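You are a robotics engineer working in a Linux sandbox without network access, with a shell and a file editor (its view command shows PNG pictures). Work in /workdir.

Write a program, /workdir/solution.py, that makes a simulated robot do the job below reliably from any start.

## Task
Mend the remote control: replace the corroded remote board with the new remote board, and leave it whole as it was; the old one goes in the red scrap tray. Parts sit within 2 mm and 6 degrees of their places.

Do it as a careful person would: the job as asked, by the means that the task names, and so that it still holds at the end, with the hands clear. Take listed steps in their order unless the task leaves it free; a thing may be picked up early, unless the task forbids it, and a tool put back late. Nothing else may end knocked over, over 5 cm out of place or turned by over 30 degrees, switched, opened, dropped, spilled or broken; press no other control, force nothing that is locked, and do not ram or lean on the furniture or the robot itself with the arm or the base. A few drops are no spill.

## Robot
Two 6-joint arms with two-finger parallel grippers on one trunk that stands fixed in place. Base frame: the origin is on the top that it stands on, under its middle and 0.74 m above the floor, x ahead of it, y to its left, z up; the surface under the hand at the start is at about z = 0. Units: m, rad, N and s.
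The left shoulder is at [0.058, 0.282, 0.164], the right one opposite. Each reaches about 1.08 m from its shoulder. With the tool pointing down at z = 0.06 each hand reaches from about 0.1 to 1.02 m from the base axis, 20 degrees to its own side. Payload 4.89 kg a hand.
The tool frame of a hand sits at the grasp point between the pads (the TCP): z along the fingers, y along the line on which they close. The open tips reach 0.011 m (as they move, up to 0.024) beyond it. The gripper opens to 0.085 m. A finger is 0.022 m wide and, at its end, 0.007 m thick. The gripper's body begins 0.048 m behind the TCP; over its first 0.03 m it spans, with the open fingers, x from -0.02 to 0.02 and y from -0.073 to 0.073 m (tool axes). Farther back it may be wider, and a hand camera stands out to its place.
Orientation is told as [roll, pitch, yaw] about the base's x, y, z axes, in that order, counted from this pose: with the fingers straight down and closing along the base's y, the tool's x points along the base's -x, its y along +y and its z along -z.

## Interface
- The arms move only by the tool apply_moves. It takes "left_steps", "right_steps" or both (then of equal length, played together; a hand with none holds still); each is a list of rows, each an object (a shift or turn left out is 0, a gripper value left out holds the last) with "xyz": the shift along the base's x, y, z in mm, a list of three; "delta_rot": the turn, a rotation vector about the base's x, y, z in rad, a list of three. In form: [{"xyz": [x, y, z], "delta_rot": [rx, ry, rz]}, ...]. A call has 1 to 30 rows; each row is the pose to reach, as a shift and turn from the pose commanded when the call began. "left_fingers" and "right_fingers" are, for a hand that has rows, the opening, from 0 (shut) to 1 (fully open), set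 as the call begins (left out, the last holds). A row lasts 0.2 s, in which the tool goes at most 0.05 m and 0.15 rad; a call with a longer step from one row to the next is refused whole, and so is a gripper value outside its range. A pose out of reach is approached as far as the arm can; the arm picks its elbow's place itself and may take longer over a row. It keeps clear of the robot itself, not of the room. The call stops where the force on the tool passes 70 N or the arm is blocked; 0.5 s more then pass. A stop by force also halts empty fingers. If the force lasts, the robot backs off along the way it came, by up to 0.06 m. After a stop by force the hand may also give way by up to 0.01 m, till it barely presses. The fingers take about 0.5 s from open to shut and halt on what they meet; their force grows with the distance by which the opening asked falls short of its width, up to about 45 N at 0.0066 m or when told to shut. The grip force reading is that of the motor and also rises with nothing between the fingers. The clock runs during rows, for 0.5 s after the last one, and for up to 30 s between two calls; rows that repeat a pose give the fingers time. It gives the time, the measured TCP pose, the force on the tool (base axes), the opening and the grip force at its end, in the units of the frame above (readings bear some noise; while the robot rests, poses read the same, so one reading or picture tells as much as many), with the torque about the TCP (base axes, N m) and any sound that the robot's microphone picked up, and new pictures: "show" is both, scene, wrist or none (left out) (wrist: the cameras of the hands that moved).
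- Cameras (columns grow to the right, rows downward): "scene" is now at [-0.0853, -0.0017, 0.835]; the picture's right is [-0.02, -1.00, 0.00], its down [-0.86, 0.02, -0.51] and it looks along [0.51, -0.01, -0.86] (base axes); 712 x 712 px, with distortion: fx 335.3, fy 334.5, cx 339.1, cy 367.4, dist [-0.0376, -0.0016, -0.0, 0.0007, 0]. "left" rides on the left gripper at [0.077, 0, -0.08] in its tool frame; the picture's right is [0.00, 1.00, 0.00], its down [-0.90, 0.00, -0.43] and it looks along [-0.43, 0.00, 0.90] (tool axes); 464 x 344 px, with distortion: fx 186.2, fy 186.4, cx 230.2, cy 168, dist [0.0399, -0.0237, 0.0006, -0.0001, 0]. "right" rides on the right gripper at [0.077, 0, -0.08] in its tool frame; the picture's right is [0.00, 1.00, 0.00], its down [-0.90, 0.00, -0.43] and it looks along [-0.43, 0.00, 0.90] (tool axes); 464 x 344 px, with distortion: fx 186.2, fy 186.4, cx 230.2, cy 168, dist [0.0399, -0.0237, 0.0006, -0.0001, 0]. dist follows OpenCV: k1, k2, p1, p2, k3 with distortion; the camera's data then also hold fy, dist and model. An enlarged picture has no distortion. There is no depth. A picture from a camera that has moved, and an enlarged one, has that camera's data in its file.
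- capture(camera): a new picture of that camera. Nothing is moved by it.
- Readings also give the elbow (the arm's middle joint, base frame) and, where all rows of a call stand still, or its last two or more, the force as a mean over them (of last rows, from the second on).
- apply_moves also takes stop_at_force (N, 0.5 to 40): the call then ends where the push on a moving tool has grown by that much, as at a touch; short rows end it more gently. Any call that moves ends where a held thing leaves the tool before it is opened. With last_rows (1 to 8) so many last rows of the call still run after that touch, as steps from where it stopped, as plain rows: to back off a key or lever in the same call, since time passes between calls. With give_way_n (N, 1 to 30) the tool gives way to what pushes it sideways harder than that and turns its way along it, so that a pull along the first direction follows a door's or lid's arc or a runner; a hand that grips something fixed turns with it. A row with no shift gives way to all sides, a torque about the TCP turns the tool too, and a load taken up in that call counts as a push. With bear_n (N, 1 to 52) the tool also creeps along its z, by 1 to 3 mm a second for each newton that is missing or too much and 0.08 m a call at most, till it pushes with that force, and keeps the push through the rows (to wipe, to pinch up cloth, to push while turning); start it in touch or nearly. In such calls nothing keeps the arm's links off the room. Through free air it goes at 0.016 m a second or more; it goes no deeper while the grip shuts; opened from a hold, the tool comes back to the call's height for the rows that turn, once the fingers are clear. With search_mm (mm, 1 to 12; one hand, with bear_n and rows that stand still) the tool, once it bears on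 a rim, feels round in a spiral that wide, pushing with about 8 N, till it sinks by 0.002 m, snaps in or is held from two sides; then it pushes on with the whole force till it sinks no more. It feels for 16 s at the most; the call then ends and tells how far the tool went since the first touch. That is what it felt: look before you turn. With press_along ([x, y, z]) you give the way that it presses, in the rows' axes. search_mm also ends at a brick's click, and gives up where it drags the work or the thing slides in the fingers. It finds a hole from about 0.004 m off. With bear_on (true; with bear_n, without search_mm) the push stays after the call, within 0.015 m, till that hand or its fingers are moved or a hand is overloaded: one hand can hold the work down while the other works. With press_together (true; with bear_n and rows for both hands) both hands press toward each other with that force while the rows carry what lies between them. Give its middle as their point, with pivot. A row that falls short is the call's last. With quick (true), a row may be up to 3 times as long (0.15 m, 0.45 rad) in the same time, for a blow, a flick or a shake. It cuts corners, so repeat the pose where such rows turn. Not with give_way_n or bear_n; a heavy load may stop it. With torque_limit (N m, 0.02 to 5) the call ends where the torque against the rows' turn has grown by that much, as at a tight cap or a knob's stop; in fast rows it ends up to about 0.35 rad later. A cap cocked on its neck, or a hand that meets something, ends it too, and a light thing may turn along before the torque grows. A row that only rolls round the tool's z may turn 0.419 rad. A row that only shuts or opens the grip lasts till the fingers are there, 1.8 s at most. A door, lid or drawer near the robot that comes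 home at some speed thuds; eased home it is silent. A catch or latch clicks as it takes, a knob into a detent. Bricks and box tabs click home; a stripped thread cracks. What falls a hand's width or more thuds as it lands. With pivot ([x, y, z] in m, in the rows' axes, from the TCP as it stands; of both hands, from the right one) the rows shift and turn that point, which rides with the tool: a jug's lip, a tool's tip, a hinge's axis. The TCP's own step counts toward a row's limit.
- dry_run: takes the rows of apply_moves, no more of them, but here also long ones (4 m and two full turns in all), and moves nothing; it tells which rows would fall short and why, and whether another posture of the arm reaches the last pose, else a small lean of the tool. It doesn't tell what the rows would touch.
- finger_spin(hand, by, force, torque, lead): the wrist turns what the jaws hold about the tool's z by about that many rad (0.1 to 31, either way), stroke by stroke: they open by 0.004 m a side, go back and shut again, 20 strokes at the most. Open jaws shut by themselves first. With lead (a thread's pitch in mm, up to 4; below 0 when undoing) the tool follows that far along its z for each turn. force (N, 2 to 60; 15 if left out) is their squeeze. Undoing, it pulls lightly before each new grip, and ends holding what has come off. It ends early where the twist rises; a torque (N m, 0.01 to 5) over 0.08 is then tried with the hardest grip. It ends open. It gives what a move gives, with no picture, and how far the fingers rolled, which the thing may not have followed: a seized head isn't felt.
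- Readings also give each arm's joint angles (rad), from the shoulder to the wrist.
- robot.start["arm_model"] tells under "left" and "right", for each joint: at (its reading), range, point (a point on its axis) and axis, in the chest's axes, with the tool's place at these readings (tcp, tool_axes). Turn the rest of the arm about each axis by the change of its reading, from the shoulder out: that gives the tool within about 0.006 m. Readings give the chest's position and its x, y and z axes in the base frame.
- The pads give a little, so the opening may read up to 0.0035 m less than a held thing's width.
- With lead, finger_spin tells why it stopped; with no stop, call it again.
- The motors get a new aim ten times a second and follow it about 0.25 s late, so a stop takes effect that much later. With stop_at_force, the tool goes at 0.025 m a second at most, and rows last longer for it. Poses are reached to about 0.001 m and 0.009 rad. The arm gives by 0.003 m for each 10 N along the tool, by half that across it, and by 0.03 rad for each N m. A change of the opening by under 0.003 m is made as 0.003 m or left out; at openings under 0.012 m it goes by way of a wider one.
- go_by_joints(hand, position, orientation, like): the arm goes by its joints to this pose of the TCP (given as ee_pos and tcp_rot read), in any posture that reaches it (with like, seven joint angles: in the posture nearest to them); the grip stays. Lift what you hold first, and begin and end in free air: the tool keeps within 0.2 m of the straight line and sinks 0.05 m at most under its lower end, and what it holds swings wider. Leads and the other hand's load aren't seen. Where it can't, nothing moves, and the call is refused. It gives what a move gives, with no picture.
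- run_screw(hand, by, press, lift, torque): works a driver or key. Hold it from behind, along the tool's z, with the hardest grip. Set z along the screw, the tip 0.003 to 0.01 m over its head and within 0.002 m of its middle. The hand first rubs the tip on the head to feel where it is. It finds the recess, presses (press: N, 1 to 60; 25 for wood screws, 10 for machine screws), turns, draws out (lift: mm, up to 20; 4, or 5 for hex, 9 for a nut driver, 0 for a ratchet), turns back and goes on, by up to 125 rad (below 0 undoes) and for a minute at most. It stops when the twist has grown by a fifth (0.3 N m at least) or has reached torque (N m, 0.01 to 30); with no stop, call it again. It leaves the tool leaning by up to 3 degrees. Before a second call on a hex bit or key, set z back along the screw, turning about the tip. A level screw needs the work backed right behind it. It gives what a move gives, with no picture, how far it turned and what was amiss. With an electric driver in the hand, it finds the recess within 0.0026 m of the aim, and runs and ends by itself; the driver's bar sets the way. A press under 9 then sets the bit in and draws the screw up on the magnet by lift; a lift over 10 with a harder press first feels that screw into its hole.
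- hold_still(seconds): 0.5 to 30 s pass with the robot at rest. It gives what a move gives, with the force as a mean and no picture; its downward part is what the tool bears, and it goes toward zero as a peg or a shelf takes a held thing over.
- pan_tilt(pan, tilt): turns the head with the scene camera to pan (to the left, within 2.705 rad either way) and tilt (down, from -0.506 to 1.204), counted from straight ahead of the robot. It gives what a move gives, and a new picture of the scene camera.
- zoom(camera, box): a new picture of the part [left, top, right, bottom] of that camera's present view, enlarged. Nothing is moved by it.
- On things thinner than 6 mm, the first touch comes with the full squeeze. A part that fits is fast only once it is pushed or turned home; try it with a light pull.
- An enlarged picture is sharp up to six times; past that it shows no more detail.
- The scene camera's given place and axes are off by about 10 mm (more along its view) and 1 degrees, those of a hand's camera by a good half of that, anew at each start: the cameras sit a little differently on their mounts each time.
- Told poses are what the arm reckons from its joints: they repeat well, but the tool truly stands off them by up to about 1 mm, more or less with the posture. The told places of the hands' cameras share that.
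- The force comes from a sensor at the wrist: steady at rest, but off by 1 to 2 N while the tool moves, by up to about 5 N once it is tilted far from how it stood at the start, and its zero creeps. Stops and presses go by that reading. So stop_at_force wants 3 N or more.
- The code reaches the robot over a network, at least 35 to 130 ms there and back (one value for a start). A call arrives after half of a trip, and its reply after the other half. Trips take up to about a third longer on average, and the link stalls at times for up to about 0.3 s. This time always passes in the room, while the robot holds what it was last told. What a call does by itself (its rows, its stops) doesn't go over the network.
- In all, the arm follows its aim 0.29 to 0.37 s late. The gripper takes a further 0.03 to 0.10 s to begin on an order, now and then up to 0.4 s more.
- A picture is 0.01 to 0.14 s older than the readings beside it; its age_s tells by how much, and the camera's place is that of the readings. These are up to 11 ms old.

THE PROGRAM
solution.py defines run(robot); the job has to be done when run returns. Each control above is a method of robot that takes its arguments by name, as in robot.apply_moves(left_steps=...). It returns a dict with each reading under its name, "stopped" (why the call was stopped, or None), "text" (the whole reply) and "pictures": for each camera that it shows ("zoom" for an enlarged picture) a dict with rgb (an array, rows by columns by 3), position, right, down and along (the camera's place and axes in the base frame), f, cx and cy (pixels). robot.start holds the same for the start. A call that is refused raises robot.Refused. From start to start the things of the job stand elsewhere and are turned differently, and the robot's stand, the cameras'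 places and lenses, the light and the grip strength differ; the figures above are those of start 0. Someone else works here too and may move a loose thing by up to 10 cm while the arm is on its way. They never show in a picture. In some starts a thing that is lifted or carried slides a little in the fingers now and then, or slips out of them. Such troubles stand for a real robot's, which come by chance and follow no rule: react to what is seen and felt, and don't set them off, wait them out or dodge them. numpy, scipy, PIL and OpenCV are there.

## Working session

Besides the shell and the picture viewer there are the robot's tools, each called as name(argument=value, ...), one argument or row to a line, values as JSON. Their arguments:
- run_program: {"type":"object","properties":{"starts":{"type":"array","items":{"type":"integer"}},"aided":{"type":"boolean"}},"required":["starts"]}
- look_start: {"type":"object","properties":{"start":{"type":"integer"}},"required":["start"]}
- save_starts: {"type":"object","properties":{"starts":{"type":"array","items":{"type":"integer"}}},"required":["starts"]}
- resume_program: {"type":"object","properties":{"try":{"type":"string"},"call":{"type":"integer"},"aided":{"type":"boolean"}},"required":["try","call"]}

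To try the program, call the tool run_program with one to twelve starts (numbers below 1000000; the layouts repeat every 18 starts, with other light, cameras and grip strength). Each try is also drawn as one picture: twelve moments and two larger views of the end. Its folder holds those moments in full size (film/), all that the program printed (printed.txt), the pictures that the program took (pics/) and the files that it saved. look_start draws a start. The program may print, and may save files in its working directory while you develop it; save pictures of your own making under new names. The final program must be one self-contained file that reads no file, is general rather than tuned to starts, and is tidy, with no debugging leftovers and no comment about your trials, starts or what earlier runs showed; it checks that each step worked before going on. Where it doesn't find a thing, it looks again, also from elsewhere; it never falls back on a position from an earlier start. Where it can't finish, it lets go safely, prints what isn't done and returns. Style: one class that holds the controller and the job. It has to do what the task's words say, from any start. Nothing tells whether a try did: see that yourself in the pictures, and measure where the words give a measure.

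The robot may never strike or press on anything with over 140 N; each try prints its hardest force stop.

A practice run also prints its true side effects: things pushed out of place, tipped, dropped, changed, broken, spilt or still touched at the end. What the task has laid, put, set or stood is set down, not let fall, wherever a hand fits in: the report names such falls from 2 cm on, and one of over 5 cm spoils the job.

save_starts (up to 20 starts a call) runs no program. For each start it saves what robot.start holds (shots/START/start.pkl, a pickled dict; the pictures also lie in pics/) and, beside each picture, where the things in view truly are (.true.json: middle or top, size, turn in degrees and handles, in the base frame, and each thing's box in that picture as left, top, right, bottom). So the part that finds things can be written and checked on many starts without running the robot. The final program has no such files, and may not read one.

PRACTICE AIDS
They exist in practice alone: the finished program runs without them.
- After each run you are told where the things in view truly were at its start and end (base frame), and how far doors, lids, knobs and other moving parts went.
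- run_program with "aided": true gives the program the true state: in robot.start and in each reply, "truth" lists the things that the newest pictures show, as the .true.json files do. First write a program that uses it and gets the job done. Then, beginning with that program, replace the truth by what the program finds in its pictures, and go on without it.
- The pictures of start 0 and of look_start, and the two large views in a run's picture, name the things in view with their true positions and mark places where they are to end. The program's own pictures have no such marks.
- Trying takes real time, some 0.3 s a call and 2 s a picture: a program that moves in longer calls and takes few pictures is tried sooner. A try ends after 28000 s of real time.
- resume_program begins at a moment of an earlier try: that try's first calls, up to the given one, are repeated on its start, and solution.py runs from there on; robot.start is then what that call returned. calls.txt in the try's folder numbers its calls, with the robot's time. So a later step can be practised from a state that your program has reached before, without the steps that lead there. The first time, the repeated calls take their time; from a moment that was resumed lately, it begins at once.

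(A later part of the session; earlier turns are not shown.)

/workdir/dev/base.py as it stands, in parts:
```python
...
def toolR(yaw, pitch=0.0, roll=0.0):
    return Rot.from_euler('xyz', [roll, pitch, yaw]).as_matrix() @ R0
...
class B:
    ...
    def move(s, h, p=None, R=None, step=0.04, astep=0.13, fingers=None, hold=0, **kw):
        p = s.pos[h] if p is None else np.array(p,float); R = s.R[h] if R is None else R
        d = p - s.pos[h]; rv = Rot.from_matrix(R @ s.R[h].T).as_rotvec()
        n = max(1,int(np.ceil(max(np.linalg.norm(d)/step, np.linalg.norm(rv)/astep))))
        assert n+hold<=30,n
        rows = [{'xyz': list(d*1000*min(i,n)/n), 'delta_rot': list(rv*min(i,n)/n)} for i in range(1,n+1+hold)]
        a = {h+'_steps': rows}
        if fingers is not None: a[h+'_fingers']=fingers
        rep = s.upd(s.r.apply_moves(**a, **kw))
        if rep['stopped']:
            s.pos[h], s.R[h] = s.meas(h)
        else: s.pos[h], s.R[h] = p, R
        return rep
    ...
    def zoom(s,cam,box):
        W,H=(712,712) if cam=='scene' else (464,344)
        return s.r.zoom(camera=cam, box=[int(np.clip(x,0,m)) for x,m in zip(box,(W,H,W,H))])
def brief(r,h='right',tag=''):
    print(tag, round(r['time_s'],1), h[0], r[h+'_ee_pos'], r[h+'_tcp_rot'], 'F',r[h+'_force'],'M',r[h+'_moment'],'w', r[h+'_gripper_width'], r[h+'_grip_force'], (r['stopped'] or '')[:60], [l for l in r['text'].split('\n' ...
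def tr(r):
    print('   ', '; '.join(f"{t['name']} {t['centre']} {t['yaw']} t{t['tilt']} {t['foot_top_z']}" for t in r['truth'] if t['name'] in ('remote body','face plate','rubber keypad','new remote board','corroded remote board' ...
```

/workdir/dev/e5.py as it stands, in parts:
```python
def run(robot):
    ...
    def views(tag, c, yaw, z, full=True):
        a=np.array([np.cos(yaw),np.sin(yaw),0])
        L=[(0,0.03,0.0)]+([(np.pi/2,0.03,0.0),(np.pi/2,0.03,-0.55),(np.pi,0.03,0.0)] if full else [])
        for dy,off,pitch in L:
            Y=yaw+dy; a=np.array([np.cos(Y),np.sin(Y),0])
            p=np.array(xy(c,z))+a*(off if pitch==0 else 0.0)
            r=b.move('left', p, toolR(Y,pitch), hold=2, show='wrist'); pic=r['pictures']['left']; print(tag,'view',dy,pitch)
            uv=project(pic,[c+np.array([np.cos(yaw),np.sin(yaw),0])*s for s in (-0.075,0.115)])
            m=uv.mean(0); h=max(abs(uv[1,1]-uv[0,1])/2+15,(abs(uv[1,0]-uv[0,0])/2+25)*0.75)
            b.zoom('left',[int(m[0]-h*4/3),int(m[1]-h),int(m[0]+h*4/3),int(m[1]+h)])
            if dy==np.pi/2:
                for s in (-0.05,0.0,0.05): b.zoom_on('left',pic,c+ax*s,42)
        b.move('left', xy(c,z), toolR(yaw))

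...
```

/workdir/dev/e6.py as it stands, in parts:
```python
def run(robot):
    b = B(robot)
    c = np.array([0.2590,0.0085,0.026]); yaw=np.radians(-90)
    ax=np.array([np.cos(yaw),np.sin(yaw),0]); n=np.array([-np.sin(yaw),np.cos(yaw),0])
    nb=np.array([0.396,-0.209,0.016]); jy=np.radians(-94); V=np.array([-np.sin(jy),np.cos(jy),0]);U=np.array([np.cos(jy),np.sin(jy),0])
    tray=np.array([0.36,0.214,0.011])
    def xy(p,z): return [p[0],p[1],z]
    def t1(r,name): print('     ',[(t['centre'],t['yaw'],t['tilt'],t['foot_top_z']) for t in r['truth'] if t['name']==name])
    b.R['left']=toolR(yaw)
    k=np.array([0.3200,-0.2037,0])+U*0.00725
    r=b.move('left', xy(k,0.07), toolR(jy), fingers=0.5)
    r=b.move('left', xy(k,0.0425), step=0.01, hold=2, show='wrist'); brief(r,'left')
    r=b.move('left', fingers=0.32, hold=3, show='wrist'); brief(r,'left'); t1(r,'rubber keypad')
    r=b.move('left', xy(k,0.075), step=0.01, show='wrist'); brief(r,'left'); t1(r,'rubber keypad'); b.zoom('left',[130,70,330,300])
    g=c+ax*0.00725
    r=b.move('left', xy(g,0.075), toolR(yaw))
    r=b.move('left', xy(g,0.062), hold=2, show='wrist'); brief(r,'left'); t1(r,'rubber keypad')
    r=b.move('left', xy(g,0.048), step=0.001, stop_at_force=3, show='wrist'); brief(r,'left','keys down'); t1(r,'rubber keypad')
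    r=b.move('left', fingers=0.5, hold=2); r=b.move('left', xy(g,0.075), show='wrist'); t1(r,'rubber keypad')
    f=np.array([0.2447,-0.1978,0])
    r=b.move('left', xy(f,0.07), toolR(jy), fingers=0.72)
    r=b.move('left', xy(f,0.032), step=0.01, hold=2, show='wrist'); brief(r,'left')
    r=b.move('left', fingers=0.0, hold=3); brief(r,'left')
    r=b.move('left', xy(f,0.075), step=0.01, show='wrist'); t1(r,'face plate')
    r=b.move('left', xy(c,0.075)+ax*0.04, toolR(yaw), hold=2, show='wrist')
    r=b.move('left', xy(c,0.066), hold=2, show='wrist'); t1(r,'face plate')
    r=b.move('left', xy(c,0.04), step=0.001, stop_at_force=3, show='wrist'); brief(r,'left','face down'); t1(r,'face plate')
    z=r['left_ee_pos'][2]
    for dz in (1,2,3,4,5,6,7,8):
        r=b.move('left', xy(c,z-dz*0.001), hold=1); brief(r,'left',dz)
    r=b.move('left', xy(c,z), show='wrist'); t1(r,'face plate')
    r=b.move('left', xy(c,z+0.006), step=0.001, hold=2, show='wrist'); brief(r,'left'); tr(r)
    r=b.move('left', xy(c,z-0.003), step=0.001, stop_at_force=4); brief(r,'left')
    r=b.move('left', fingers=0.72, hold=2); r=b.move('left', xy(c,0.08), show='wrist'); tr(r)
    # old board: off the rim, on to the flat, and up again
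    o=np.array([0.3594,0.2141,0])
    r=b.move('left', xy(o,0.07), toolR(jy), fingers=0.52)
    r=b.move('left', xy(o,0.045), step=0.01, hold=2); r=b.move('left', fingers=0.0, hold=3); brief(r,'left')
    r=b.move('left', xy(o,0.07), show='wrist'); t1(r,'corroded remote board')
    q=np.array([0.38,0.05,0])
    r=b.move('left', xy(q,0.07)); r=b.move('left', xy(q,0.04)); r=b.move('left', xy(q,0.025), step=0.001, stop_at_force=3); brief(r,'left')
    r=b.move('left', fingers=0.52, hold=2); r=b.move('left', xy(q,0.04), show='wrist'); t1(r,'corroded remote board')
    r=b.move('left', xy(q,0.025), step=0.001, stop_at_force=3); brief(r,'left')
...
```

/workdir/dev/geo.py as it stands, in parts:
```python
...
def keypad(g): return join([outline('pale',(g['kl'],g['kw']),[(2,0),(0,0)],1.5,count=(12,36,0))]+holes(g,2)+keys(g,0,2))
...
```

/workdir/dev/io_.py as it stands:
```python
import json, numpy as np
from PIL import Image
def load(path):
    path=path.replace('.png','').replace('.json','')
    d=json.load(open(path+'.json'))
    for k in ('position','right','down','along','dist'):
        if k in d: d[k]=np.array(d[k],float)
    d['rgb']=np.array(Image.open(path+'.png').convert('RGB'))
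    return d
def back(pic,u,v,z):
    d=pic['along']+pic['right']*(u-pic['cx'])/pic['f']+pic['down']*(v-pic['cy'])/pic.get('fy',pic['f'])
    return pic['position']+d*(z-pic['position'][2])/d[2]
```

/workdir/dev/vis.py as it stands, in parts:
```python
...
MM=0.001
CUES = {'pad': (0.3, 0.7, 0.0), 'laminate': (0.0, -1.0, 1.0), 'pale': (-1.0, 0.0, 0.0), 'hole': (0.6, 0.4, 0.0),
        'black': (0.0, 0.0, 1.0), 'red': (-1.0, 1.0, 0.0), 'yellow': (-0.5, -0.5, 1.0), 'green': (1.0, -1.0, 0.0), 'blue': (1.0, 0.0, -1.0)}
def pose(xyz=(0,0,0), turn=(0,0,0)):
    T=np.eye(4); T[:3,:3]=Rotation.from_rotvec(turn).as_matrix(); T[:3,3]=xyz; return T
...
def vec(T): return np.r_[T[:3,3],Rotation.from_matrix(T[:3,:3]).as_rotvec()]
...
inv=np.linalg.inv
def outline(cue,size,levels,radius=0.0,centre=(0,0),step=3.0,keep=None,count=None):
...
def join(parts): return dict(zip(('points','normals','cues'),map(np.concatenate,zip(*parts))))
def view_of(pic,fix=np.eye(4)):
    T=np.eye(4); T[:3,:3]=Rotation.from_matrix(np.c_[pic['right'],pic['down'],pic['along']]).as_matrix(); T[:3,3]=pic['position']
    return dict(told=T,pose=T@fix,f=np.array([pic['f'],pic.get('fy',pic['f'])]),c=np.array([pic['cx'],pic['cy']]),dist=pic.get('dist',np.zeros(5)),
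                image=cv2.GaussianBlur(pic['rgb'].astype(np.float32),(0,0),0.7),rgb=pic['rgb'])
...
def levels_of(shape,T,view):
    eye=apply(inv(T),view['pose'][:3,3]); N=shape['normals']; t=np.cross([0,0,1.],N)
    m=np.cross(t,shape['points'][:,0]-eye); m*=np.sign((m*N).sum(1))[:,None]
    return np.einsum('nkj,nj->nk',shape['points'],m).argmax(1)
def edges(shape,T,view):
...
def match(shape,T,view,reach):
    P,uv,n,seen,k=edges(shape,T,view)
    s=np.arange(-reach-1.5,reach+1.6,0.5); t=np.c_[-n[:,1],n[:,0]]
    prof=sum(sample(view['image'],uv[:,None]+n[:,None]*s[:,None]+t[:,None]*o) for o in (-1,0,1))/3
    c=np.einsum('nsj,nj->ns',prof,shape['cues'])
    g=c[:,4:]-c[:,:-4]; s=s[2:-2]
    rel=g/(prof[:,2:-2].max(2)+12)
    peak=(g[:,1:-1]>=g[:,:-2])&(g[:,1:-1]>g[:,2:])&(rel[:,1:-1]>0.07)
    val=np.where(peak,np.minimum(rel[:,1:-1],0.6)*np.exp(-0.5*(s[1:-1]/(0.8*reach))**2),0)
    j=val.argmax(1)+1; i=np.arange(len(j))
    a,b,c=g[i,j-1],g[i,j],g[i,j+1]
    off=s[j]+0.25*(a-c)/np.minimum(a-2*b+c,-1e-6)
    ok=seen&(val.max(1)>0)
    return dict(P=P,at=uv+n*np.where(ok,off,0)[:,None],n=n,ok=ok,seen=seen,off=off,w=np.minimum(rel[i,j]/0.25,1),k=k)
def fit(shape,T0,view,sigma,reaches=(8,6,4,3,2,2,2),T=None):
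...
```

```bash
cd /workdir && cat runs/009_start8/printed.txt | cut -c1-190
```

```text
 178.7 l [0.3195, -0.2112, 0.0429] [-0.001, 0.002, -1.639] F [0.6, -0.2, 0.7] M [0.03, 0.09, 0.02] w 0.0428 0.1  
 180.6 l [0.3194, -0.2111, 0.0431] [-0.001, 0.0, -1.639] F [0.7, -0.1, 1.0] M [0.01, 0.11, 0.0] w 0.0281 2.0  
      [([0.32, -0.204, 0.02], -94.0, 0, [0.015, 0.025])]
 182.1 l [0.3193, -0.211, 0.0749] [-0.001, 0.002, -1.639] F [0.2, -0.2, 0.6] M [0.03, 0.05, -0.01] w 0.0268 0.1  
      [([0.32, -0.204, 0.02], -94.0, 0, [0.015, 0.025])]
 185.3 l [0.2593, 0.0009, 0.062] [0.004, 0.007, -1.574] F [0.3, -0.1, 0.5] M [0.01, 0.06, 0.01] w 0.0268 0.0  
      [([0.32, -0.204, 0.02], -94.0, 0, [0.015, 0.025])]
keys down 188.7 l [0.259, 0.0007, 0.0499] [0.004, 0.005, -1.574] F [0.0, -0.2, 1.0] M [0.03, 0.0, 0.0] w 0.0271 0.0 stopped in row 14 (left hand): the force on the tool changed 
      [([0.32, -0.204, 0.02], -94.0, 0, [0.015, 0.025])]
      [([0.32, -0.204, 0.02], -94.0, 0, [0.015, 0.025])]
 194.8 l [0.2447, -0.1971, 0.032] [-0.004, 0.0, -1.639] F [-0.1, 0.1, 0.9] M [0.0, 0.0, 0.01] w 0.0612 0.0  
 196.5 l [0.2446, -0.1971, 0.0321] [-0.004, 0.0, -1.639] F [0.2, 0.5, 0.7] M [-0.07, 0.06, 0.02] w 0.0499 39.9  
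      [([0.244, -0.198, 0.056], -94.0, 0, [0.05, 0.062])]
      [([0.259, 0.008, 0.046], -90.0, 0, [0.04, 0.052])]
face down 206.8 l [0.259, 0.0082, 0.0467] [-0.003, -0.002, -1.573] F [0.3, 0.1, 1.2] M [0.02, 0.05, 0.0] w 0.0499 39.0 stopped in row 22 (left hand): the force on the tool changed 
      [([0.259, 0.007, 0.027], -90.0, 0, [0.021, 0.033])]
1 207.9 l [0.2592, 0.0087, 0.0466] [-0.003, -0.002, -1.573] F [0.2, -2.0, 3.0] M [0.02, 0.06, 0.01] w 0.0499 40.2  
2 209.0 l [0.2593, 0.0086, 0.0465] [-0.003, -0.002, -1.573] F [-0.2, 0.0, 5.9] M [0.06, 0.1, 0.01] w 0.0499 39.7  
3 210.1 l [0.2594, 0.0086, 0.0464] [-0.003, -0.002, -1.573] F [-0.4, 0.7, 9.2] M [0.07, 0.14, 0.0] w 0.0499 40.0  
4 211.2 l [0.2595, 0.0084, 0.0463] [-0.003, -0.002, -1.573] F [-1.2, 1.2, 11.4] M [0.07, 0.1, 0.0] w 0.0499 39.9  
5 212.3 l [0.2596, 0.0085, 0.0462] [-0.002, -0.002, -1.573] F [0.7, -1.1, 13.5] M [0.09, 0.12, 0.0] w 0.0499 39.7  
6 213.4 l [0.2595, 0.0086, 0.0462] [-0.003, -0.002, -1.573] F [0.3, -0.8, 13.3] M [0.09, 0.1, 0.0] w 0.0499 39.8  
7 214.5 l [0.2594, 0.0084, 0.0461] [-0.002, -0.002, -1.573] F [0.4, 1.8, 16.5] M [0.1, 0.12, 0.0] w 0.0499 40.0  
8 215.5 l [0.2597, 0.0084, 0.046] [-0.003, -0.003, -1.573] F [-2.6, 0.0, 19.1] M [0.06, 0.11, 0.0] w 0.0499 40.0  
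      [([0.259, 0.008, 0.027], -90.0, 0, [0.021, 0.033])]
 218.7 l [0.2589, 0.0094, 0.0526] [-0.003, -0.003, -1.573] F [0.1, 0.0, -0.3] M [0.01, 0.02, -0.01] w 0.0499 39.1  
    remote body [0.259, -0.012, 0.02] -90.0 t0 [0.007, 0.034]; new remote board [0.259, 0.007, 0.026] -91.0 t0 [0.025, 0.027]; rubber keypad [0.32, -0.204, 0.02] -94.0 t0 [0.015, 0.025]; fac
 221.1 l [0.2593, 0.0091, 0.0466] [-0.003, -0.002, -1.573] F [0.2, -0.2, 1.3] M [0.04, 0.05, 0.01] w 0.0499 39.5 stopped in row 9 (left hand): the force on the tool changed  
    remote body [0.259, -0.012, 0.02] -90.0 t0 [0.007, 0.034]; new remote board [0.259, 0.007, 0.026] -91.0 t0 [0.025, 0.027]; rubber keypad [0.32, -0.204, 0.02] -94.0 t0 [0.015, 0.025]; fac
 228.8 l [0.3587, 0.2141, 0.0455] [-0.004, 0.0, -1.634] F [-0.2, 0.0, 0.7] M [0.0, -0.04, 0.0] w 0.0379 39.6  
      [([0.359, 0.214, 0.051], -94.0, 0, [0.05, 0.051])]
 235.3 l [0.3795, 0.05, 0.0294] [-0.002, 0.0, -1.634] F [0.2, 0.1, 1.0] M [-0.01, 0.01, 0.02] w 0.0379 39.8 stopped in row 13 (left hand): the force on the tool changed 
      [([0.379, 0.05, 0.008], -94.0, 0, [0.007, 0.009])]
 241.1 l [0.3804, 0.0499, 0.0286] [-0.002, 0.0, -1.634] F [-0.3, 0.1, 1.0] M [-0.03, -0.04, -0.01] w 0.0449 0.0 stopped in row 14 (left hand): the force on the tool changed 
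 243.6 l [0.3806, 0.05, 0.0293] [0.0, 0.002, -1.633] F [-0.2, 0.3, 3.7] M [-0.04, -0.01, -0.01] w 0.0376 8.1  
 245.9 l [0.3804, 0.05, 0.0496] [0.0, 0.002, -1.633] F [-0.3, 0.7, -0.1] M [-0.1, -0.03, -0.02] w 0.0376 17.8  
      [([0.38, 0.05, 0.028], -94.0, 0, [0.027, 0.029])]
```

```bash
cd /workdir && python3 - <<'EOF'
s=open('dev/e6.py').read()
i=s.index("    k=np.array([0.3200"); j=s.index("    f=np.array([0.2447")
s=s[:i]+'''    k=np.array([0.3200,-0.2037,0])
    r=b.move('left', xy(k,0.07), toolR(jy), fingers=0.52)
    r=b.move('left', xy(k,0.0378), step=0.01, hold=2); brief(r,'left')
    for f in (0.41,0.37,0.33,0.29):
        r=b.move('left', fingers=f, hold=3, show='wrist'); brief(r,'left'); t1(r,'rubber keypad')
    r=b.move('left', fingers=0.52, hold=3); r=b.move('left', fingers=0.38, hold=3, show='wrist'); brief(r,'left'); t1(r,'rubber keypad')
    r=b.move('left', xy(k,0.075), step=0.01, show='wrist'); brief(r,'left'); t1(r,'rubber keypad'); b.zoom('left',[130,70,330,300])
    g=c
    r=b.move('left', xy(g,0.075), toolR(yaw))
    r=b.move('left', xy(g,0.060), hold=2, show='wrist'); brief(r,'left'); t1(r,'rubber keypad')
    r=b.move('left', xy(g,0.046), step=0.0005, stop_at_force=3, show='wrist'); brief(r,'left','keys down'); t1(r,'rubber keypad')
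    r=b.move('left', fingers=0.52, hold=2); r=b.move('left', xy(g,0.075), show='wrist'); t1(r,'rubber keypad')
'''+s[j:]
s=s.replace("for dz in (1,2,3,4,5,6,7,8):","for dz in (2,4,6,8,10,12,14):")
s=s[:s.index("    # old board")]
s=s.replace("brief(r,'left'); tr(r)","brief(r,'left'); t1(r,'face plate'); t1(r,'remote body')").replace("show='wrist'); tr(r)","show='wrist'); t1(r,'face plate')")
open('dev/e6.py','w').write(s)
EOF
cat dev/base.py dev/e6.py > solution.py
```

```text
(no output)
```

resume_program(
  try="008_start8",
  call=131,
  aided=true,
)

```text
start 8: the program ran to its end; ended at 233 s after 34 calls; force stops 0; side effects: none; picture: runs/010_start8/film.png
truly, at the start (base frame, m): remote body middle [0.259, -0.012, 0.02], turned -90.0 degrees; new remote board middle [0.396, -0.209, 0.016], turned -94.0 degrees; rubber keypad middle [0.259, 0.008, 0.032], turned -90.0 degrees; face plate middle [0.259, 0.008, 0.026], turned -90.0 degrees; red scrap tray top [0.36, 0.214, 0.011], turned 86.0 degrees; remote control leaflet middle [0.625, -0.076, 0.133], turned -90.0 degrees; scrap tray middle [0.36, 0.214, 0.016], turned -94.0 degrees; job board middle [0.336, 0.006, 0.008], turned -94.0 degrees
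truly, at the end (base frame, m): remote body middle [0.259, -0.011, 0.02], turned -90.0 degrees; rubber keypad middle [0.26, 0.009, 0.032], turned -90.0 degrees; face plate middle [0.259, 0.009, 0.026], turned -90.0 degrees; corroded remote board middle [0.359, 0.214, 0.026], turned -94.0 degrees; job board middle [0.336, 0.005, 0.008], turned -94.0 degrees; scrap tray middle [0.36, 0.214, 0.016], turned -94.0 degrees; remote control leaflet middle [0.625, -0.076, 0.133], turned -90.0 degrees
 [0.3198, -0.2035, 0.0752] [-0.001, 0.0, -1.639] F [0.3, 0.0, 0.0] M [-0.01, 0.04, -0.02] w 0.0329 1.6  
      [([0.32, -0.203, 0.057], -94.0, 0, [0.052, 0.062])]
 193.9 l [0.2585, 0.008, 0.0602] [0.002, 0.005, -1.574] F [0.0, 0.4, 0.3] M [-0.06, 0.02, 0.0] w 0.0329 1.4  
      [([0.258, 0.008, 0.042], -90.0, 0, [0.037, 0.047])]
keys down 199.5 l [0.2592, 0.0079, 0.0497] [0.002, 0.005, -1.574] F [0.6, 0.2, 1.5] M [-0.03, 0.09, 0.0] w 0.0329 2.1 stopped in row 25 (left hand): the force on the tool changed 
      [([0.259, 0.008, 0.032], -90.0, 0, [0.026, 0.037])]
      [([0.259, 0.008, 0.032], -90.0, 0, [0.027, 0.037])]
 205.7 l [0.2441, -0.1975, 0.0321] [-0.004, 0.0, -1.637] F [0.2, 0.2, 0.8] M [-0.03, 0.05, 0.02] w 0.0616 0.0  
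 207.4 l [0.2441, -0.1975, 0.0323] [-0.004, 0.0, -1.637] F [0.5, 0.3, 0.4] M [-0.05, 0.08, 0.01] w 0.0499 39.8  
      [([0.244, -0.198, 0.055], -94.0, 0, [0.049, 0.061])]
      [([0.258, 0.008, 0.046], -90.0, 0, [0.04, 0.052])]
face down 217.5 l [0.2589, 0.0085, 0.0471] [-0.004, -0.002, -1.573] F [0.2, 0.1, 1.4] M [0.01, 0.02, 0.01] w 0.0499 39.3 stopped in row 21 (left hand): the force on the tool changed 
      [([0.259, 0.008, 0.027], -90.0, 0, [0.021, 0.033])]
2 218.6 l [0.259, 0.0084, 0.0468] [-0.002, 0.0, -1.571] F [0.3, 1.0, 5.4] M [0.06, 0.09, 0.02] w 0.0499 39.7  
4 219.7 l [0.2592, 0.0083, 0.0467] [-0.002, 0.0, -1.573] F [-1.3, 2.4, 11.3] M [0.09, 0.06, 0.02] w 0.0499 39.3  
6 220.8 l [0.2593, 0.0083, 0.0466] [-0.002, 0.0, -1.573] F [-1.4, 2.7, 14.5] M [0.13, 0.14, 0.01] w 0.0499 39.5  
8 221.9 l [0.2593, 0.0083, 0.0462] [-0.002, -0.002, -1.573] F [-2.4, 4.0, 19.7] M [0.12, 0.16, 0.02] w 0.0499 39.8  
10 223.0 l [0.2591, 0.0087, 0.0456] [-0.004, -0.003, -1.573] F [-4.3, 6.4, 24.7] M [0.02, 0.22, 0.01] w 0.0499 39.6  ['heard: snap']
12 224.1 l [0.2593, 0.0086, 0.0446] [-0.004, -0.003, -1.573] F [-4.5, 6.2, 27.9] M [0.01, 0.22, -0.01] w 0.0499 40.5  
14 225.2 l [0.2593, 0.0081, 0.0436] [-0.004, -0.003, -1.573] F [-5.3, 5.8, 31.1] M [0.05, 0.18, -0.01] w 0.0499 40.7  
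      [([0.259, 0.009, 0.028], -90.0, 0, [0.022, 0.034])]
 228.4 l [0.2595, 0.0093, 0.0522] [-0.004, -0.002, -1.573] F [0.1, 0.4, -0.9] M [-0.02, 0.04, -0.01] w 0.0499 39.7  
      [([0.259, 0.009, 0.034], -90.0, 0, [0.028, 0.04])]
      [([0.259, -0.011, 0.029], -90.0, 0, [0.015, 0.042])]
 230.9 l [0.2594, 0.0093, 0.0438] [-0.004, -0.002, -1.573] F [0.3, 0.5, -0.9] M [-0.05, 0.07, 0.01] w 0.0499 39.4  
      [([0.259, 0.009, 0.026], -90.0, 0, [0.02, 0.032])]
```

```bash
cd /workdir && cat runs/010_start8/printed.txt | cut -c1-150 | head -24
```

```text
 178.9 l [0.3202, -0.2039, 0.0376] [-0.001, 0.0, -1.639] F [0.1, 0.1, 0.8] M [-0.01, 0.01, 0.0] w 0.0439 0.1  
 180.8 l [0.3203, -0.2039, 0.0379] [-0.001, 0.002, -1.639] F [0.5, 0.0, 1.3] M [-0.01, 0.02, 0.0] w 0.0352 0.4  
      [([0.32, -0.204, 0.02], -94.0, 0, [0.015, 0.025])]
 182.6 l [0.3203, -0.2038, 0.0382] [-0.001, 0.002, -1.639] F [0.7, 0.3, 1.7] M [-0.02, 0.09, -0.01] w 0.0312 2.2  
      [([0.32, -0.204, 0.02], -94.0, 0, [0.015, 0.025])]
 184.1 l [0.3202, -0.2038, 0.0384] [-0.001, 0.0, -1.639] F [0.4, -0.3, 1.2] M [0.06, 0.09, 0.0] w 0.0288 2.9  
      [([0.32, -0.204, 0.02], -94.0, 0, [0.015, 0.025])]
 185.8 l [0.3202, -0.2039, 0.0385] [-0.001, 0.0, -1.639] F [-0.3, 0.5, 3.5] M [0.01, 0.09, 0.0] w 0.026 6.6  
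      [([0.32, -0.204, 0.02], -94.0, 0, [0.015, 0.025])]
 189.2 l [0.3204, -0.204, 0.0378] [-0.001, 0.0, -1.639] F [0.8, -0.1, 1.8] M [0.0, 0.06, -0.01] w 0.0329 1.7  
      [([0.32, -0.204, 0.02], -94.0, 0, [0.015, 0.025])]
 190.6 l [0.3198, -0.2035, 0.0752] [-0.001, 0.0, -1.639] F [0.3, 0.0, 0.0] M [-0.01, 0.04, -0.02] w 0.0329 1.6  
      [([0.32, -0.203, 0.057], -94.0, 0, [0.052, 0.062])]
 193.9 l [0.2585, 0.008, 0.0602] [0.002, 0.005, -1.574] F [0.0, 0.4, 0.3] M [-0.06, 0.02, 0.0] w 0.0329 1.4  
      [([0.258, 0.008, 0.042], -90.0, 0, [0.037, 0.047])]
keys down 199.5 l [0.2592, 0.0079, 0.0497] [0.002, 0.005, -1.574] F [0.6, 0.2, 1.5] M [-0.03, 0.09, 0.0] w 0.0329 2.1 stopped in row 25 (left hand): t
      [([0.259, 0.008, 0.032], -90.0, 0, [0.026, 0.037])]
      [([0.259, 0.008, 0.032], -90.0, 0, [0.027, 0.037])]
 205.7 l [0.2441, -0.1975, 0.0321] [-0.004, 0.0, -1.637] F [0.2, 0.2, 0.8] M [-0.03, 0.05, 0.02] w 0.0616 0.0  
 207.4 l [0.2441, -0.1975, 0.0323] [-0.004, 0.0, -1.637] F [0.5, 0.3, 0.4] M [-0.05, 0.08, 0.01] w 0.0499 39.8  
      [([0.244, -0.198, 0.055], -94.0, 0, [0.049, 0.061])]
      [([0.258, 0.008, 0.046], -90.0, 0, [0.04, 0.052])]
face down 217.5 l [0.2589, 0.0085, 0.0471] [-0.004, -0.002, -1.573] F [0.2, 0.1, 1.4] M [0.01, 0.02, 0.01] w 0.0499 39.3 stopped in row 21 (left hand)
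      [([0.259, 0.008, 0.027], -90.0, 0, [0.021, 0.033])]
```

```bash
cd /workdir && cat > dev/geo3.py <<'EOF'
import sys; sys.path.insert(0,'/workdir/dev')
from geo import *
import pickle
g,fx=pickle.load(open('dev/geo2.pkl','rb')); d=np.radians
def V(fn):
    v=view_of(load(fn),fx); v['c']=v['c']+[-0.28,-0.37]; return v
def scaled(sh,s): return dict(sh,points=sh['points']*[1,s,1])
fs=sorted(glob.glob('runs/010_start8/pics/*_left.png')); print([f[-12:-9] for f in fs])
for fn,w in zip(fs[:6],(35.2,31.2,28.8,26,32.9,32.9)):
    v=V(fn); T0=pose([0.3202,-0.2037,0.015 if fn!=fs[5] else 0.0524],[0,0,d(-94)]); out=[]
    for s in np.arange(0.66,1.01,0.02):
        T,q,m=fit(scaled(keypad(g),s),T0,v,[.003,.002,.001,.02,.02,.02],(4,3,2,2)); out.append((round(q,2),round(s,2),(vec(inv(T0)@T)*1000).round(1).tolist()))
    print(w,round(w/38,2),sorted(out)[-2:])
CUES['tray']=(-1,.5,.5)
import itertools
fs=['runs/008_start8/pics/%s_left'%k for k in ('103','105','107')]
vs=[V(f) for f in fs]; T0=pose([0.36,0.214,0.007],[0,0,d(-4)])
out=[]
for L,W,top,r in itertools.product((169,170,171),(84,85,86),(16,17,18),(6,8,10)):
    sh=join([outline('tray',(L,W),[(top,0),(0,2)],r,count=(14,28,3))])
    T,q,m=fit(sh,T0,vs[2],[.003,.003,.0001,.0003,.0003,.02],(4,3,2,2)); out.append((round(float(np.mean(m['ok']*np.exp(-m['off']**2*2))),3),L,W,top,r))
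print(sorted(out)[-4:])
vs=[V('runs/007_start8/pics/043_left'),V('runs/007_start8/pics/037_left')]; T0=pose([0.320,-0.2037,0.007],[0,0,d(-94)]); out=[]
for L,W,top,ch in itertools.product((100,101,102,103),(19,20,21),(7,8,),(0.3,1)):
    sh=join([outline('black',(L,W),[(top-ch,0),(top,ch),(ch,0)],1.5,count=(6,24,0))])
    T,q,m=fit(sh,T0,vs[0],[.003,.003,.0001,.0003,.0003,.02],(4,3,2,2)); out.append((round(float(np.mean(m['ok']*np.exp(-m['off']**2*2))),3),L,W,top,ch))
print(sorted(out)[-4:])
EOF
python3 dev/geo3.py
```

```text
['159', '162', '163', '164', '166', '168', '169', '172', '174', '176', '178', '181', '182', '183', '184', '193', '194', '198']
35.2 0.93 [(np.float64(0.6), np.float64(0.74), [1.4, -3.0, -0.2, 2.1, 8.0, -3.4]), (np.float64(0.61), np.float64(0.72), [1.4, -3.3, 0.0, 8.4, 4.9, -3.2])]
31.2 0.82 [(np.float64(0.8), np.float64(0.94), [0.5, 0.7, -0.9, 0.1, -6.0, -5.1]), (np.float64(0.83), np.float64(0.92), [0.2, 0.6, 0.3, 2.8, 8.8, -6.0])]
28.8 0.76 [(np.float64(0.81), np.float64(0.8), [-0.3, 0.5, 0.9, 0.1, 14.2, -3.1]), (np.float64(0.83), np.float64(0.82), [-0.0, 0.7, -0.1, 1.6, 0.7, -1.2])]
26 0.68 [(np.float64(0.78), np.float64(0.78), [0.0, 0.7, -1.0, -3.6, -11.1, 1.3]), (np.float64(0.81), np.float64(0.76), [-0.3, 0.6, 0.1, 0.2, 3.7, 0.1])]
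32.9 0.87 [(np.float64(0.75), np.float64(0.68), [-0.2, 0.5, 0.3, 2.3, 9.3, -0.4]), (np.float64(0.78), np.float64(0.7), [0.1, 0.6, -0.9, 1.5, -6.0, 0.1])]
32.9 0.87 [(np.float64(0.11), np.float64(1.0), [1.0, -0.3, 0.2, 0.0, -1.0, -4.2]), (np.float64(0.13), np.float64(0.82), [1.2, 0.6, 0.0, -0.1, 0.6, -7.1])]
[(0.666, 169, 85, 18, 10), (0.684, 169, 84, 18, 8), (0.687, 169, 85, 18, 8), (0.694, 170, 85, 17, 8)]
[(0.906, 101, 20, 7, 0.3), (0.914, 101, 20, 8, 1), (0.936, 100, 20, 7, 0.3), (0.949, 100, 20, 8, 1)]
```

```bash
cd /workdir && cat > dev/main.py <<'EOF'
"""Mend the remote control: change its corroded board for the new one.

One hand holds the remote by its battery end while the other pulls the face plate off. That other
hand then moves the keypad aside, puts the old board in the scrap tray, fits the new board, the
keypad and the face plate, and presses the plate till it snaps. Things are found by fitting models
of their edges to the pictures; the working hand's camera is calibrated first.

Poses are 4 x 4 matrices in the base frame. A thing's origin is the middle of its underside, its x
runs along its length and its z points up. The remote's origin lies midway between its two pins,
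and its x points to the battery end.
"""
from types import SimpleNamespace

import cv2
import numpy as np
from numpy.linalg import inv, norm
from scipy.optimize import least_squares
from scipy.spatial.transform import Rotation

MM = 0.001
FULL_OPENING = 0.0853
FINGERS_DOWN = np.diag([-1.0, 1.0, -1.0, 1.0])
WORK_ZONE = (0.08, 0.62, -0.45, 0.48)
JOB_BOARD_THICKNESS = 7 * MM
CARRY_HEIGHT = 41 * MM
LOOK_HEIGHT = 48 * MM

SIZE = {name: np.array(size) * MM for name, size in {
    "job board": (600, 240, 0), "scrap tray": (170, 85, 18), "rest": (100, 20, 8),
    "remote": (185, 50, 30), "body": (185, 50, 27), "face plate": (143, 50, 11.9),
    "keypad": (130, 38, 2), "old board": (130, 38, 1.6), "new board": (130, 38, 1.6)}.items()}
BODY_MIDDLE = 20 * MM
BATTERY_END = 92 * MM
TRAY_FLOOR = 4 * MM
# Height of each part's underside over the body's, when the part is in its place.
SEAT = {"face plate": 13 * MM, "keypad": 20 * MM, "old board": 18.4 * MM, "new board": 18.4 * MM}
# Height of the fingertips over a part's underside, and the opening asked for, when it is gripped.
GRIP = {"face plate": (3.5 * MM, 40 * MM), "keypad": (0.6 * MM, 33 * MM),
        "old board": (-2 * MM, 34 * MM), "new board": (-2 * MM, 34 * MM)}

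# Weights of red, green and blue whose sum rises from the inside of an edge to its outside.
CUES = {"pale": (-1, 0, 0), "black": (0, 0, 1), "hole": (0.6, 0.4, 0), "laminate": (0, -1, 1),
        "pad on green": (-0.8, 1, 0), "pad on brown": (1, 0, -0.8), "red": (-1, 1, 0),
        "green": (1, -1, 0), "blue": (1, 0, -1), "yellow": (-0.5, -0.5, 1)}
# How far a fit may stray from its guess: along and about the thing's x, y and z.
STANDING = np.array([0.02, 0.02, 0.0002, 0.0005, 0.0005, 0.1])
LOOSE = np.array([0.02, 0.02, 0.01, 0.03, 0.03, 0.1])
SAME_HEADING = np.array([0.005, 0.005, 0.0002, 0.0005, 0.0005, 0.002])


class RemoteMender:
    """The controller and the job. InterruptedError ends one attempt, RuntimeError the job."""

    def __init__(self, robot):
        self.robot = robot
        self.reply = robot.start
        self.sounds = []
        self.shapes = self.build_shapes()
        self.places = {}
        self.floor = JOB_BOARD_THICKNESS
        self.hand, self.helper = "left", "right"
        self.mount = np.eye(4)
        self.held, self.in_hand = None, None
        self.closed = True

    # ------------------------------------------------------------------ the job

    def mend(self):
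        steps = [
            ("find the parts", self.survey),
            ("calibrate the hand's camera", self.calibrate),
            ("take the face plate off", lambda: self.set_aside("face plate")),
            ("take the keypad out", lambda: self.set_aside("keypad")),
            ("put the old board in the scrap tray", self.scrap_old_board),
            ("fit the new board", lambda: self.fit_part("new board")),
            ("fit the keypad", lambda: self.fit_part("keypad")),
            ("fit the face plate", lambda: self.fit_part("face plate")),
            ("snap the face plate home", self.snap_shut)]
        for index, (what, step) in enumerate(steps):
            try:
                self.persist(what, step)
            except (RuntimeError, self.robot.Refused) as error:
                print(f"Stopped: {error}.")
                print("Not done:", "; ".join(what for what, _ in steps[index:]))
                break
        else:
            print("The remote is mended, and the old board is in the scrap tray.")
        self.withdraw()

    def persist(self, what, step):
        for _ in range(7):
            try:
                return step()
            except InterruptedError as upset:
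                print(f"Trying again to {what}: {upset}.")
        raise RuntimeError(f"could not {what}")

    def survey(self):
        """Find everything from above, and give the work to the hand on the face plate's side."""
        self.park("left")
        self.park("right")
        names = ["job board", "remote", "new board", "scrap tray"]
        for view in self.overviews():
            for name in names:
                if name not in self.places:
                    self.search(name, view)
            if "job board" in self.places and "rest 0" not in self.places:
                self.find_rests(view)
            if all(name in self.places for name in names):
                break
        else:
            raise RuntimeError("cannot see the " + ", ".join(set(names) - set(self.places)))
        if self.places["remote"][1, 0] > 0:
            self.hand, self.helper = "right", "left"
        for name in self.places:
            self.places[name] = self.facing(self.places[name], self.places["remote"])

    def set_aside(self, name):
        if name == "face plate" and self.closed:
            self.pull_face_plate()
        self.take(name)
        self.set_down(self.free_spot(name))
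        self.locate(name)
        if self.distance_to("body", self.footprint(name)).min() < 0:
            raise InterruptedError(f"the {name} still lies on the remote")

    def pull_face_plate(self):
        """The plate is snapped to a loose body, so the other hand holds the battery end down."""
        self.grasp("remote")
        remote = self.places["body"] = self.places["remote"]
        grip = self.tool(self.hand)
        lean = remote @ self.pose((BATTERY_END, 0, 14 * MM), (0, 0.4, 0))
        hold = self.tool_at(lean @ self.pose(turn=(0, 0, np.pi)), SIZE["body"][1])
        above = hold @ self.pose((0, 0, -0.09))
        try:
            self.move(self.helper, above, opening=0.066)
            self.move(self.helper, hold @ self.pose((0, 0, -0.025)))
            self.approach(self.helper, hold)
            if abs(self.set_fingers(self.helper, 0) - SIZE["body"][1]) > 4 * MM:
                raise InterruptedError("the battery end is not between the fingers")
            self.sounds.clear()
            for lift in np.arange(6, 25, 6) * MM:
                self.move(self.hand, self.raised(grip, lift), speed=0.008, check=False)
                if "pop" in self.sounds or self.lift_since(grip) > 15 * MM:
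                    self.closed = False
                    self.rise()
                    break
        finally:
            if self.closed:
                self.move(self.hand, grip, speed=0.01, check=False)
                self.let_go()
            self.set_fingers(self.helper, 0.066)
            self.move(self.helper, above, check=False)
            self.park(self.helper)
        if self.closed:
            raise InterruptedError("the face plate did not come off")
        del self.places["remote"]
        for name in ("face plate", "keypad", "old board"):
            self.places[name] = self.raised(remote, SEAT[name])

    def scrap_old_board(self):
        self.take("old board")
        self.locate("scrap tray")
        tray = self.facing(self.places["scrap tray"], self.pose(turn=(0, 0, -self.side() * 0.8)))
        self.places["old board"] = self.raised(tray, TRAY_FLOOR)
        self.set_down(self.raised(tray, TRAY_FLOOR))
        self.locate("old board")
        if self.distance_to("scrap tray", self.footprint("old board")).max() > -2 * MM:
            raise InterruptedError("the old board does not lie inside the tray")

    def fit_part(self, name):
        self.take(name)
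        self.locate("body")
        seat = self.raised(self.places["body"], SEAT[name])
        if name != "keypad":
            self.in_hand = inv(self.tool(self.hand)) @ self.facing(self.held_pose(), seat)
        # Held short of its place, the part leaves the body's end in plain view right under the camera.
        self.carry(seat @ self.pose((0.035, 0, CARRY_HEIGHT - SEAT[name])))
        view = self.look()
        if not self.refine("body", view, SAME_HEADING):
            raise InterruptedError("the remote is no longer where it was")
        seat = self.raised(self.places["body"], SEAT[name])
        self.carry(self.raised(seat, 17 * MM))
        self.look()
        for gap in (8.5 * MM, 4.5 * MM):
            self.approach(self.hand, self.tool_for(self.raised(seat, gap)))
        self.feel(self.hand, self.tool_for(self.raised(seat, -2.5 * MM)))
        slack = 3.2 * MM if name == "face plate" else 1.3 * MM
        if self.held_pose()[2, 3] - seat[2, 3] > slack:
            raise InterruptedError(f"the {name} stopped short of its seat")
        self.let_go()
        self.check_seated(name, slack)

    def check_seated(self, name, slack):
        view = self.locate(name)
        if not self.refine("body", view, STANDING):
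            self.locate("body")
        seat = self.raised(self.places["body"], SEAT[name])
        part = self.places[name] if name == "keypad" else self.facing(self.places[name], seat)
        error = np.array([self.apply(part, end) - self.apply(seat, end) for end in self.corners(name)])
        if norm(error[:, :2], axis=1).max() > 1.6 * MM or error[:, 2].max() > slack:
            raise InterruptedError(f"the {name} does not sit in its place")

    def snap_shut(self):
        """Press on the plate's margins, beside the keys, till it snaps and lies at its old height."""
        try:
            self.check_seated("face plate", 3.2 * MM)
        except InterruptedError:
            self.fit_part("face plate")
        self.sounds.clear()
        self.touch_face_plate(self.places["body"])
        for force in (32, 45):
            self.move(self.hand, self.tool(self.hand), settle=14, bear_n=force, check=False)
            if "snap" in self.sounds:
                break
        self.rise()
        if "snap" not in self.sounds:
            raise InterruptedError("the face plate did not snap")
        self.closed = True
        self.check_seated("face plate", 1.0 * MM)

    def withdraw(self):
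        """Set down whatever is still held, and take both hands clear."""
        try:
            if self.held:
                self.feel(self.hand, self.raised(self.tool(self.hand), -0.08), speed=0.012)
                self.let_go()
            self.park(self.hand)
            self.park(self.helper)
        except (InterruptedError, self.robot.Refused) as error:
            print(f"The hands could not be withdrawn: {error}.")

    # ------------------------------------------------------------------ handling parts

    def take(self, name):
        """End with the part in the hand at carrying height, and with its pose in the hand known."""
        if self.held is None:
            self.grasp(name)
        self.rise()
        self.look()

    def grasp(self, name):
        part = "face plate" if name == "remote" else name
        width = SIZE[part][1]
        tips, squeeze = GRIP[part]
        self.locate(name)
        base = SEAT[part] if name == "remote" else 0
        over = self.tool_at(self.raised(self.places[name], base + SIZE[part][2] + 5 * MM), width)
        self.travel(self.raised(over, 12 * MM), opening=width + 9 * MM)
        self.approach(self.hand, over)
        if not self.refine(name, self.look(), LOOSE):
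            raise InterruptedError(f"the {name} is no longer where it was")
        place = self.raised(self.places[name], base)
        tips = max(tips, self.floor - place[2, 3] - 0.3 * MM)
        self.approach(self.hand, self.tool_at(self.raised(place, tips), width))
        opening = self.set_fingers(self.hand, squeeze)
        if abs(opening - (squeeze if part == "keypad" else width)) > 2.5 * MM:
            self.let_go()
            raise InterruptedError(f"the fingers did not close on the {part}")
        self.held, self.in_hand = part, inv(self.tool(self.hand)) @ place

    def set_down(self, place):
        place = self.facing(place, self.held_pose()) if self.held == "keypad" else place
        self.carry(self.raised(place, 24 * MM))
        self.look()
        self.approach(self.hand, self.tool_for(self.raised(place, 6 * MM)), precise=False)
        self.feel(self.hand, self.tool_for(self.raised(place, -3 * MM)))
        self.let_go()

    def let_go(self):
        name = self.held
        if name:
            self.places[name] = self.held_pose()
        self.held = None
        width = SIZE[name][1] if name else self.opening(self.hand)
        self.set_fingers(self.hand, width + 8 * MM)
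        self.rise()

    def lose_part(self):
        name = self.held
        place = self.level(self.held_pose())
        place[2, 3] = self.floor
        self.places[name], self.held = place, None
        raise InterruptedError(f"the {name} is not in the fingers")

    def free_spot(self, name):
        """A place near the remote with room for the part and the fingers, on a rest if one is free."""
        rests = [key for key in self.places if key.startswith("rest")]
        board, body = self.places["job board"], self.places["body"]
        height = SIZE["rest"][2] if name == "keypad" else 0
        spots = [(self.places[key] @ self.pose((x, 0, height)), key)
                 for key in rests for x in (0, -8 * MM, 8 * MM, -14 * MM, 14 * MM)]
        spots += [(board @ self.pose((x, y, 0)), None)
                  for x in np.arange(-0.22, 0.221, 0.02) for y in np.arange(-0.09, 0.091, 0.015)]
        outline = self.grid(*SIZE[name][:2])
        fingers = self.grid(0.03, SIZE[name][1] + 0.03)

        def cost(spot):
            place, rest = spot
            points = self.apply(place, np.vstack([outline, fingers]))
            others = set(self.places) - {"job board", name, rest}
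            room = min(self.distance_to(other, points).min() for other in others)
            margin = -self.distance_to("job board", self.apply(place, outline)).max()
            tight = max(0, 12 * MM - room) + max(0, 6 * MM - margin)
            shift = norm((place - self.places[rest])[:2, 3]) if rest else 0.1
            return 100 * tight + 5 * shift + norm((place - body)[:2, 3])

        place, rest = min(spots, key=cost)
        if rest:
            on_rest = inv(self.places[rest]) @ place
            self.locate(rest)
            place = self.places[rest] @ on_rest
        return self.facing(place, self.held_pose())

    def touch_face_plate(self, remote):
        """Rest the fingertips on the plate's margins, and tell their height."""
        opening = SIZE["keypad"][1]
        top = self.raised(remote, SEAT["face plate"] + SIZE["face plate"][2])
        self.travel(self.tool_at(self.raised(top, 16 * MM), opening), opening=opening)
        self.approach(self.hand, self.tool_at(self.raised(top, 9 * MM), opening))
        if not self.feel(self.hand, self.tool_at(self.raised(top, -15 * MM), opening)):
            raise InterruptedError("the fingers did not meet the face plate")
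        return self.tool(self.hand)[2, 3] - self.tip_reach(self.opening(self.hand))

    # ------------------------------------------------------------------ moving

    def side(self):
        return 1 if self.hand == "left" else -1

    def tool(self, hand):
        turn = Rotation.from_euler("xyz", self.reply[f"{hand}_tcp_rot"]).as_rotvec()
        return self.pose(self.reply[f"{hand}_ee_pos"], turn) @ FINGERS_DOWN

    def opening(self, hand):
        return self.reply[f"{hand}_gripper_width"]

    def held_pose(self):
        return self.tool(self.hand) @ self.in_hand

    def lift_since(self, start):
        return self.tool(self.hand)[2, 3] - start[2, 3]

    @staticmethod
    def tip_reach(opening):
        """How far the fingertips stand out past the TCP; they swing on links as they close."""
        return np.sqrt(0.057 ** 2 - (opening / 2 - 0.006) ** 2) - 0.033

    def tool_at(self, place, opening):
        """The tool pose that has the fingertips at a place, closing along its y."""
        return place @ self.pose((0, 0, self.tip_reach(opening))) @ FINGERS_DOWN

    def tool_for(self, place):
        """The tool pose that brings the held part to a place."""
        return place @ inv(self.in_hand)

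    def move(self, hand, goal, speed=0.18, settle=1, opening=None, check=True, **options):
        """Go straight to a pose; tells why the move stopped, if it did."""
        start = self.tool(hand)
        shift = goal[:3, 3] - start[:3, 3]
        turn = Rotation.from_matrix(goal[:3, :3] @ start[:3, :3].T).as_rotvec()
        count = int(max(norm(shift) / (0.2 * speed), norm(turn) / 0.12)) + 1
        done = np.r_[np.arange(count + 1) / count, np.ones(settle)]
        if opening is not None:
            options[f"{hand}_fingers"] = float(np.clip(opening / FULL_OPENING, 0, 1))
        for first in range(0, len(done) - 1, 30):
            options[f"{hand}_steps"] = [
                {"xyz": (shift * part / MM).tolist(), "delta_rot": (turn * part).tolist()}
                for part in done[first + 1:first + 31] - done[first]]
            self.reply = self.robot.apply_moves(**options)
            self.sounds += [word.strip(",.;") for line in self.reply["text"].splitlines()
                            if line.startswith("heard") for word in line.split()[1:]]
            if self.reply["stopped"]:
                break
        if check and self.reply["stopped"]:
            raise InterruptedError(self.reply["stopped"])
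        return self.reply["stopped"]

    def set_fingers(self, hand, opening):
        self.move(hand, self.tool(hand), settle=3, opening=opening, check=False)
        return self.opening(hand)

    def feel(self, hand, goal, speed=0.004):
        """Creep toward a pose; tells whether something was touched on the way."""
        return bool(self.move(hand, goal, speed, stop_at_force=4, check=False))

    def approach(self, hand, goal, precise=True):
        """Go slowly to a pose close to things, then take out what the arm fell short by."""
        self.move(hand, goal, speed=0.015, stop_at_force=7)
        for _ in range(3 if precise else 0):
            error = self.vector(inv(goal) @ self.tool(hand))
            if np.abs(error[:3]).max() < 0.25 * MM and np.abs(error[3:]).max() < 0.004:
                break
            self.move(hand, goal)

    def lowest_point(self, tool):
        points = [self.apply(tool, (0, 0, self.tip_reach(0)))]
        if self.held:
            points += list(self.apply(tool @ self.in_hand, self.corners(self.held)))
        return min(point[2] for point in points)

    def clear(self, tool):
        """The tool pose, raised if need be till the fingers and their load pass over everything."""
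        return self.raised(tool, max(0, self.floor + CARRY_HEIGHT - 3 * MM - self.lowest_point(tool)))

    def rise(self):
        for _ in range(3):
            tool = self.tool(self.hand)
            if self.clear(tool)[2, 3] - tool[2, 3] < 2 * MM:
                break
            self.move(self.hand, self.clear(tool), speed=0.04, settle=0, check=False)

    def travel(self, goal, opening=None):
        self.rise()
        above = self.clear(goal)
        self.move(self.hand, above, opening=opening)
        if above[2, 3] - goal[2, 3] > 2 * MM:
            self.move(self.hand, goal, speed=0.025, stop_at_force=7)

    def carry(self, place):
        self.travel(self.tool_for(place))

    def park(self, hand):
        """Take a hand up and out to its own side, clear of the work and of the head's view."""
        goal = self.pose((0.5, 0.42 if hand == "left" else -0.45, 0.34)) @ FINGERS_DOWN
        tool = self.tool(hand)
        if tool[2, 3] < 0.32:
            self.move(hand, self.raised(tool, min(0.34 - tool[2, 3], 0.15)), settle=0)
        self.move(hand, goal, speed=0.22)

    # ------------------------------------------------------------------ looking

    def calibrate(self):
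        """Work out how the camera sits on the hand from views of the new board, then feel the height."""
        self.mount = np.eye(4)
        self.locate("new board")
        board, sights = self.level(self.places["new board"]), []
        for x, y, z, turn in ((30, 0, 45, 0), (20, 45, 65, 0.5), (-5, 35, 45, 1.5), (30, -50, 50, 0)):
            place = board @ self.pose(np.array([x, y * self.side(), z]) * MM, (0, 0, turn * self.side()))
            self.travel(self.tool_at(place, FULL_OPENING))
            view = self.look()
            if not self.track("new board", view):
                raise InterruptedError("the new board is no longer where it was")
            sights.append((view, self.match(self.shapes["new board"], self.places["new board"], view, 2)))

        def mount(x):
            along_tool = inv(view.told)[:3, :3] @ view.tool[:3, :3]
            return self.pose(along_tool @ (x[0], x[1], 0), x[2:5])

        def misfit(x):
            return np.concatenate([
                self.misfit(found, self.nudged(board, x[5:]), seen, seen.told @ mount(x))
                for seen, found in sights])

        best = least_squares(misfit, np.zeros(11), loss="soft_l1", f_scale=0.3, x_scale=0.001)
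        if np.percentile(np.abs(best.fun), 80) > 0.6:
            raise InterruptedError("the views of the new board disagree")
        self.mount = mount(best.x)
        self.places["new board"] = self.nudged(board, best.x[5:])
        self.measure_height()
        self.settle_survey()

    def measure_height(self):
        self.locate("remote", LOOSE)
        seen = self.places["remote"][2, 3]
        top = self.touch_face_plate(self.level(self.places["remote"]))
        self.rise()
        self.floor = top - SEAT["face plate"] - SIZE["face plate"][2]
        view = self.look()
        self.mount = inv(view.told) @ self.raised(view.pose, self.floor - seen)
        for name in ("remote", "new board"):
            self.places[name] = self.raised(self.places[name], self.floor - seen)
        if not self.refine("remote", self.remounted(view), LOOSE):
            raise InterruptedError("the remote is no longer where it was")

    def remounted(self, view):
        view.pose = view.told @ self.mount
        return view

    def settle_survey(self):
        """The head's camera is off by a centimetre or so: move what it found by its error at the remote."""
        shift = (self.places["remote"] - self.first_sight)[:2, 3]
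        for name, place in self.places.items():
            if name not in ("remote", "new board"):
                place[2, 3] = self.floor
                if norm(shift) < 0.03:
                    place[:2, 3] += shift

    def look(self):
        """A picture from the working hand; a held part's pose in the hand is measured anew in it."""
        self.reply = self.robot.capture(camera=self.hand)
        view = self.view_of(self.reply["pictures"][self.hand], self.mount)
        view.tool, opening = self.tool(self.hand), self.opening(self.hand)
        half, tip = opening / 2, self.tip_reach(opening)
        for side in (np.array([1, 1, 1]), np.array([1, -1, 1])):
            view.boxes += [(view.tool, side * low, side * high) for low, high in (
                ((-0.012, half - 0.001, tip - 0.04), (0.012, half + 0.009, tip + 0.001)),
                ((-0.014, half, tip - 0.06), (0.014, half + 0.027, tip - 0.024)),
                ((-0.02, 0.7 * half, -0.075), (0.02, 0.073, tip - 0.04)))]
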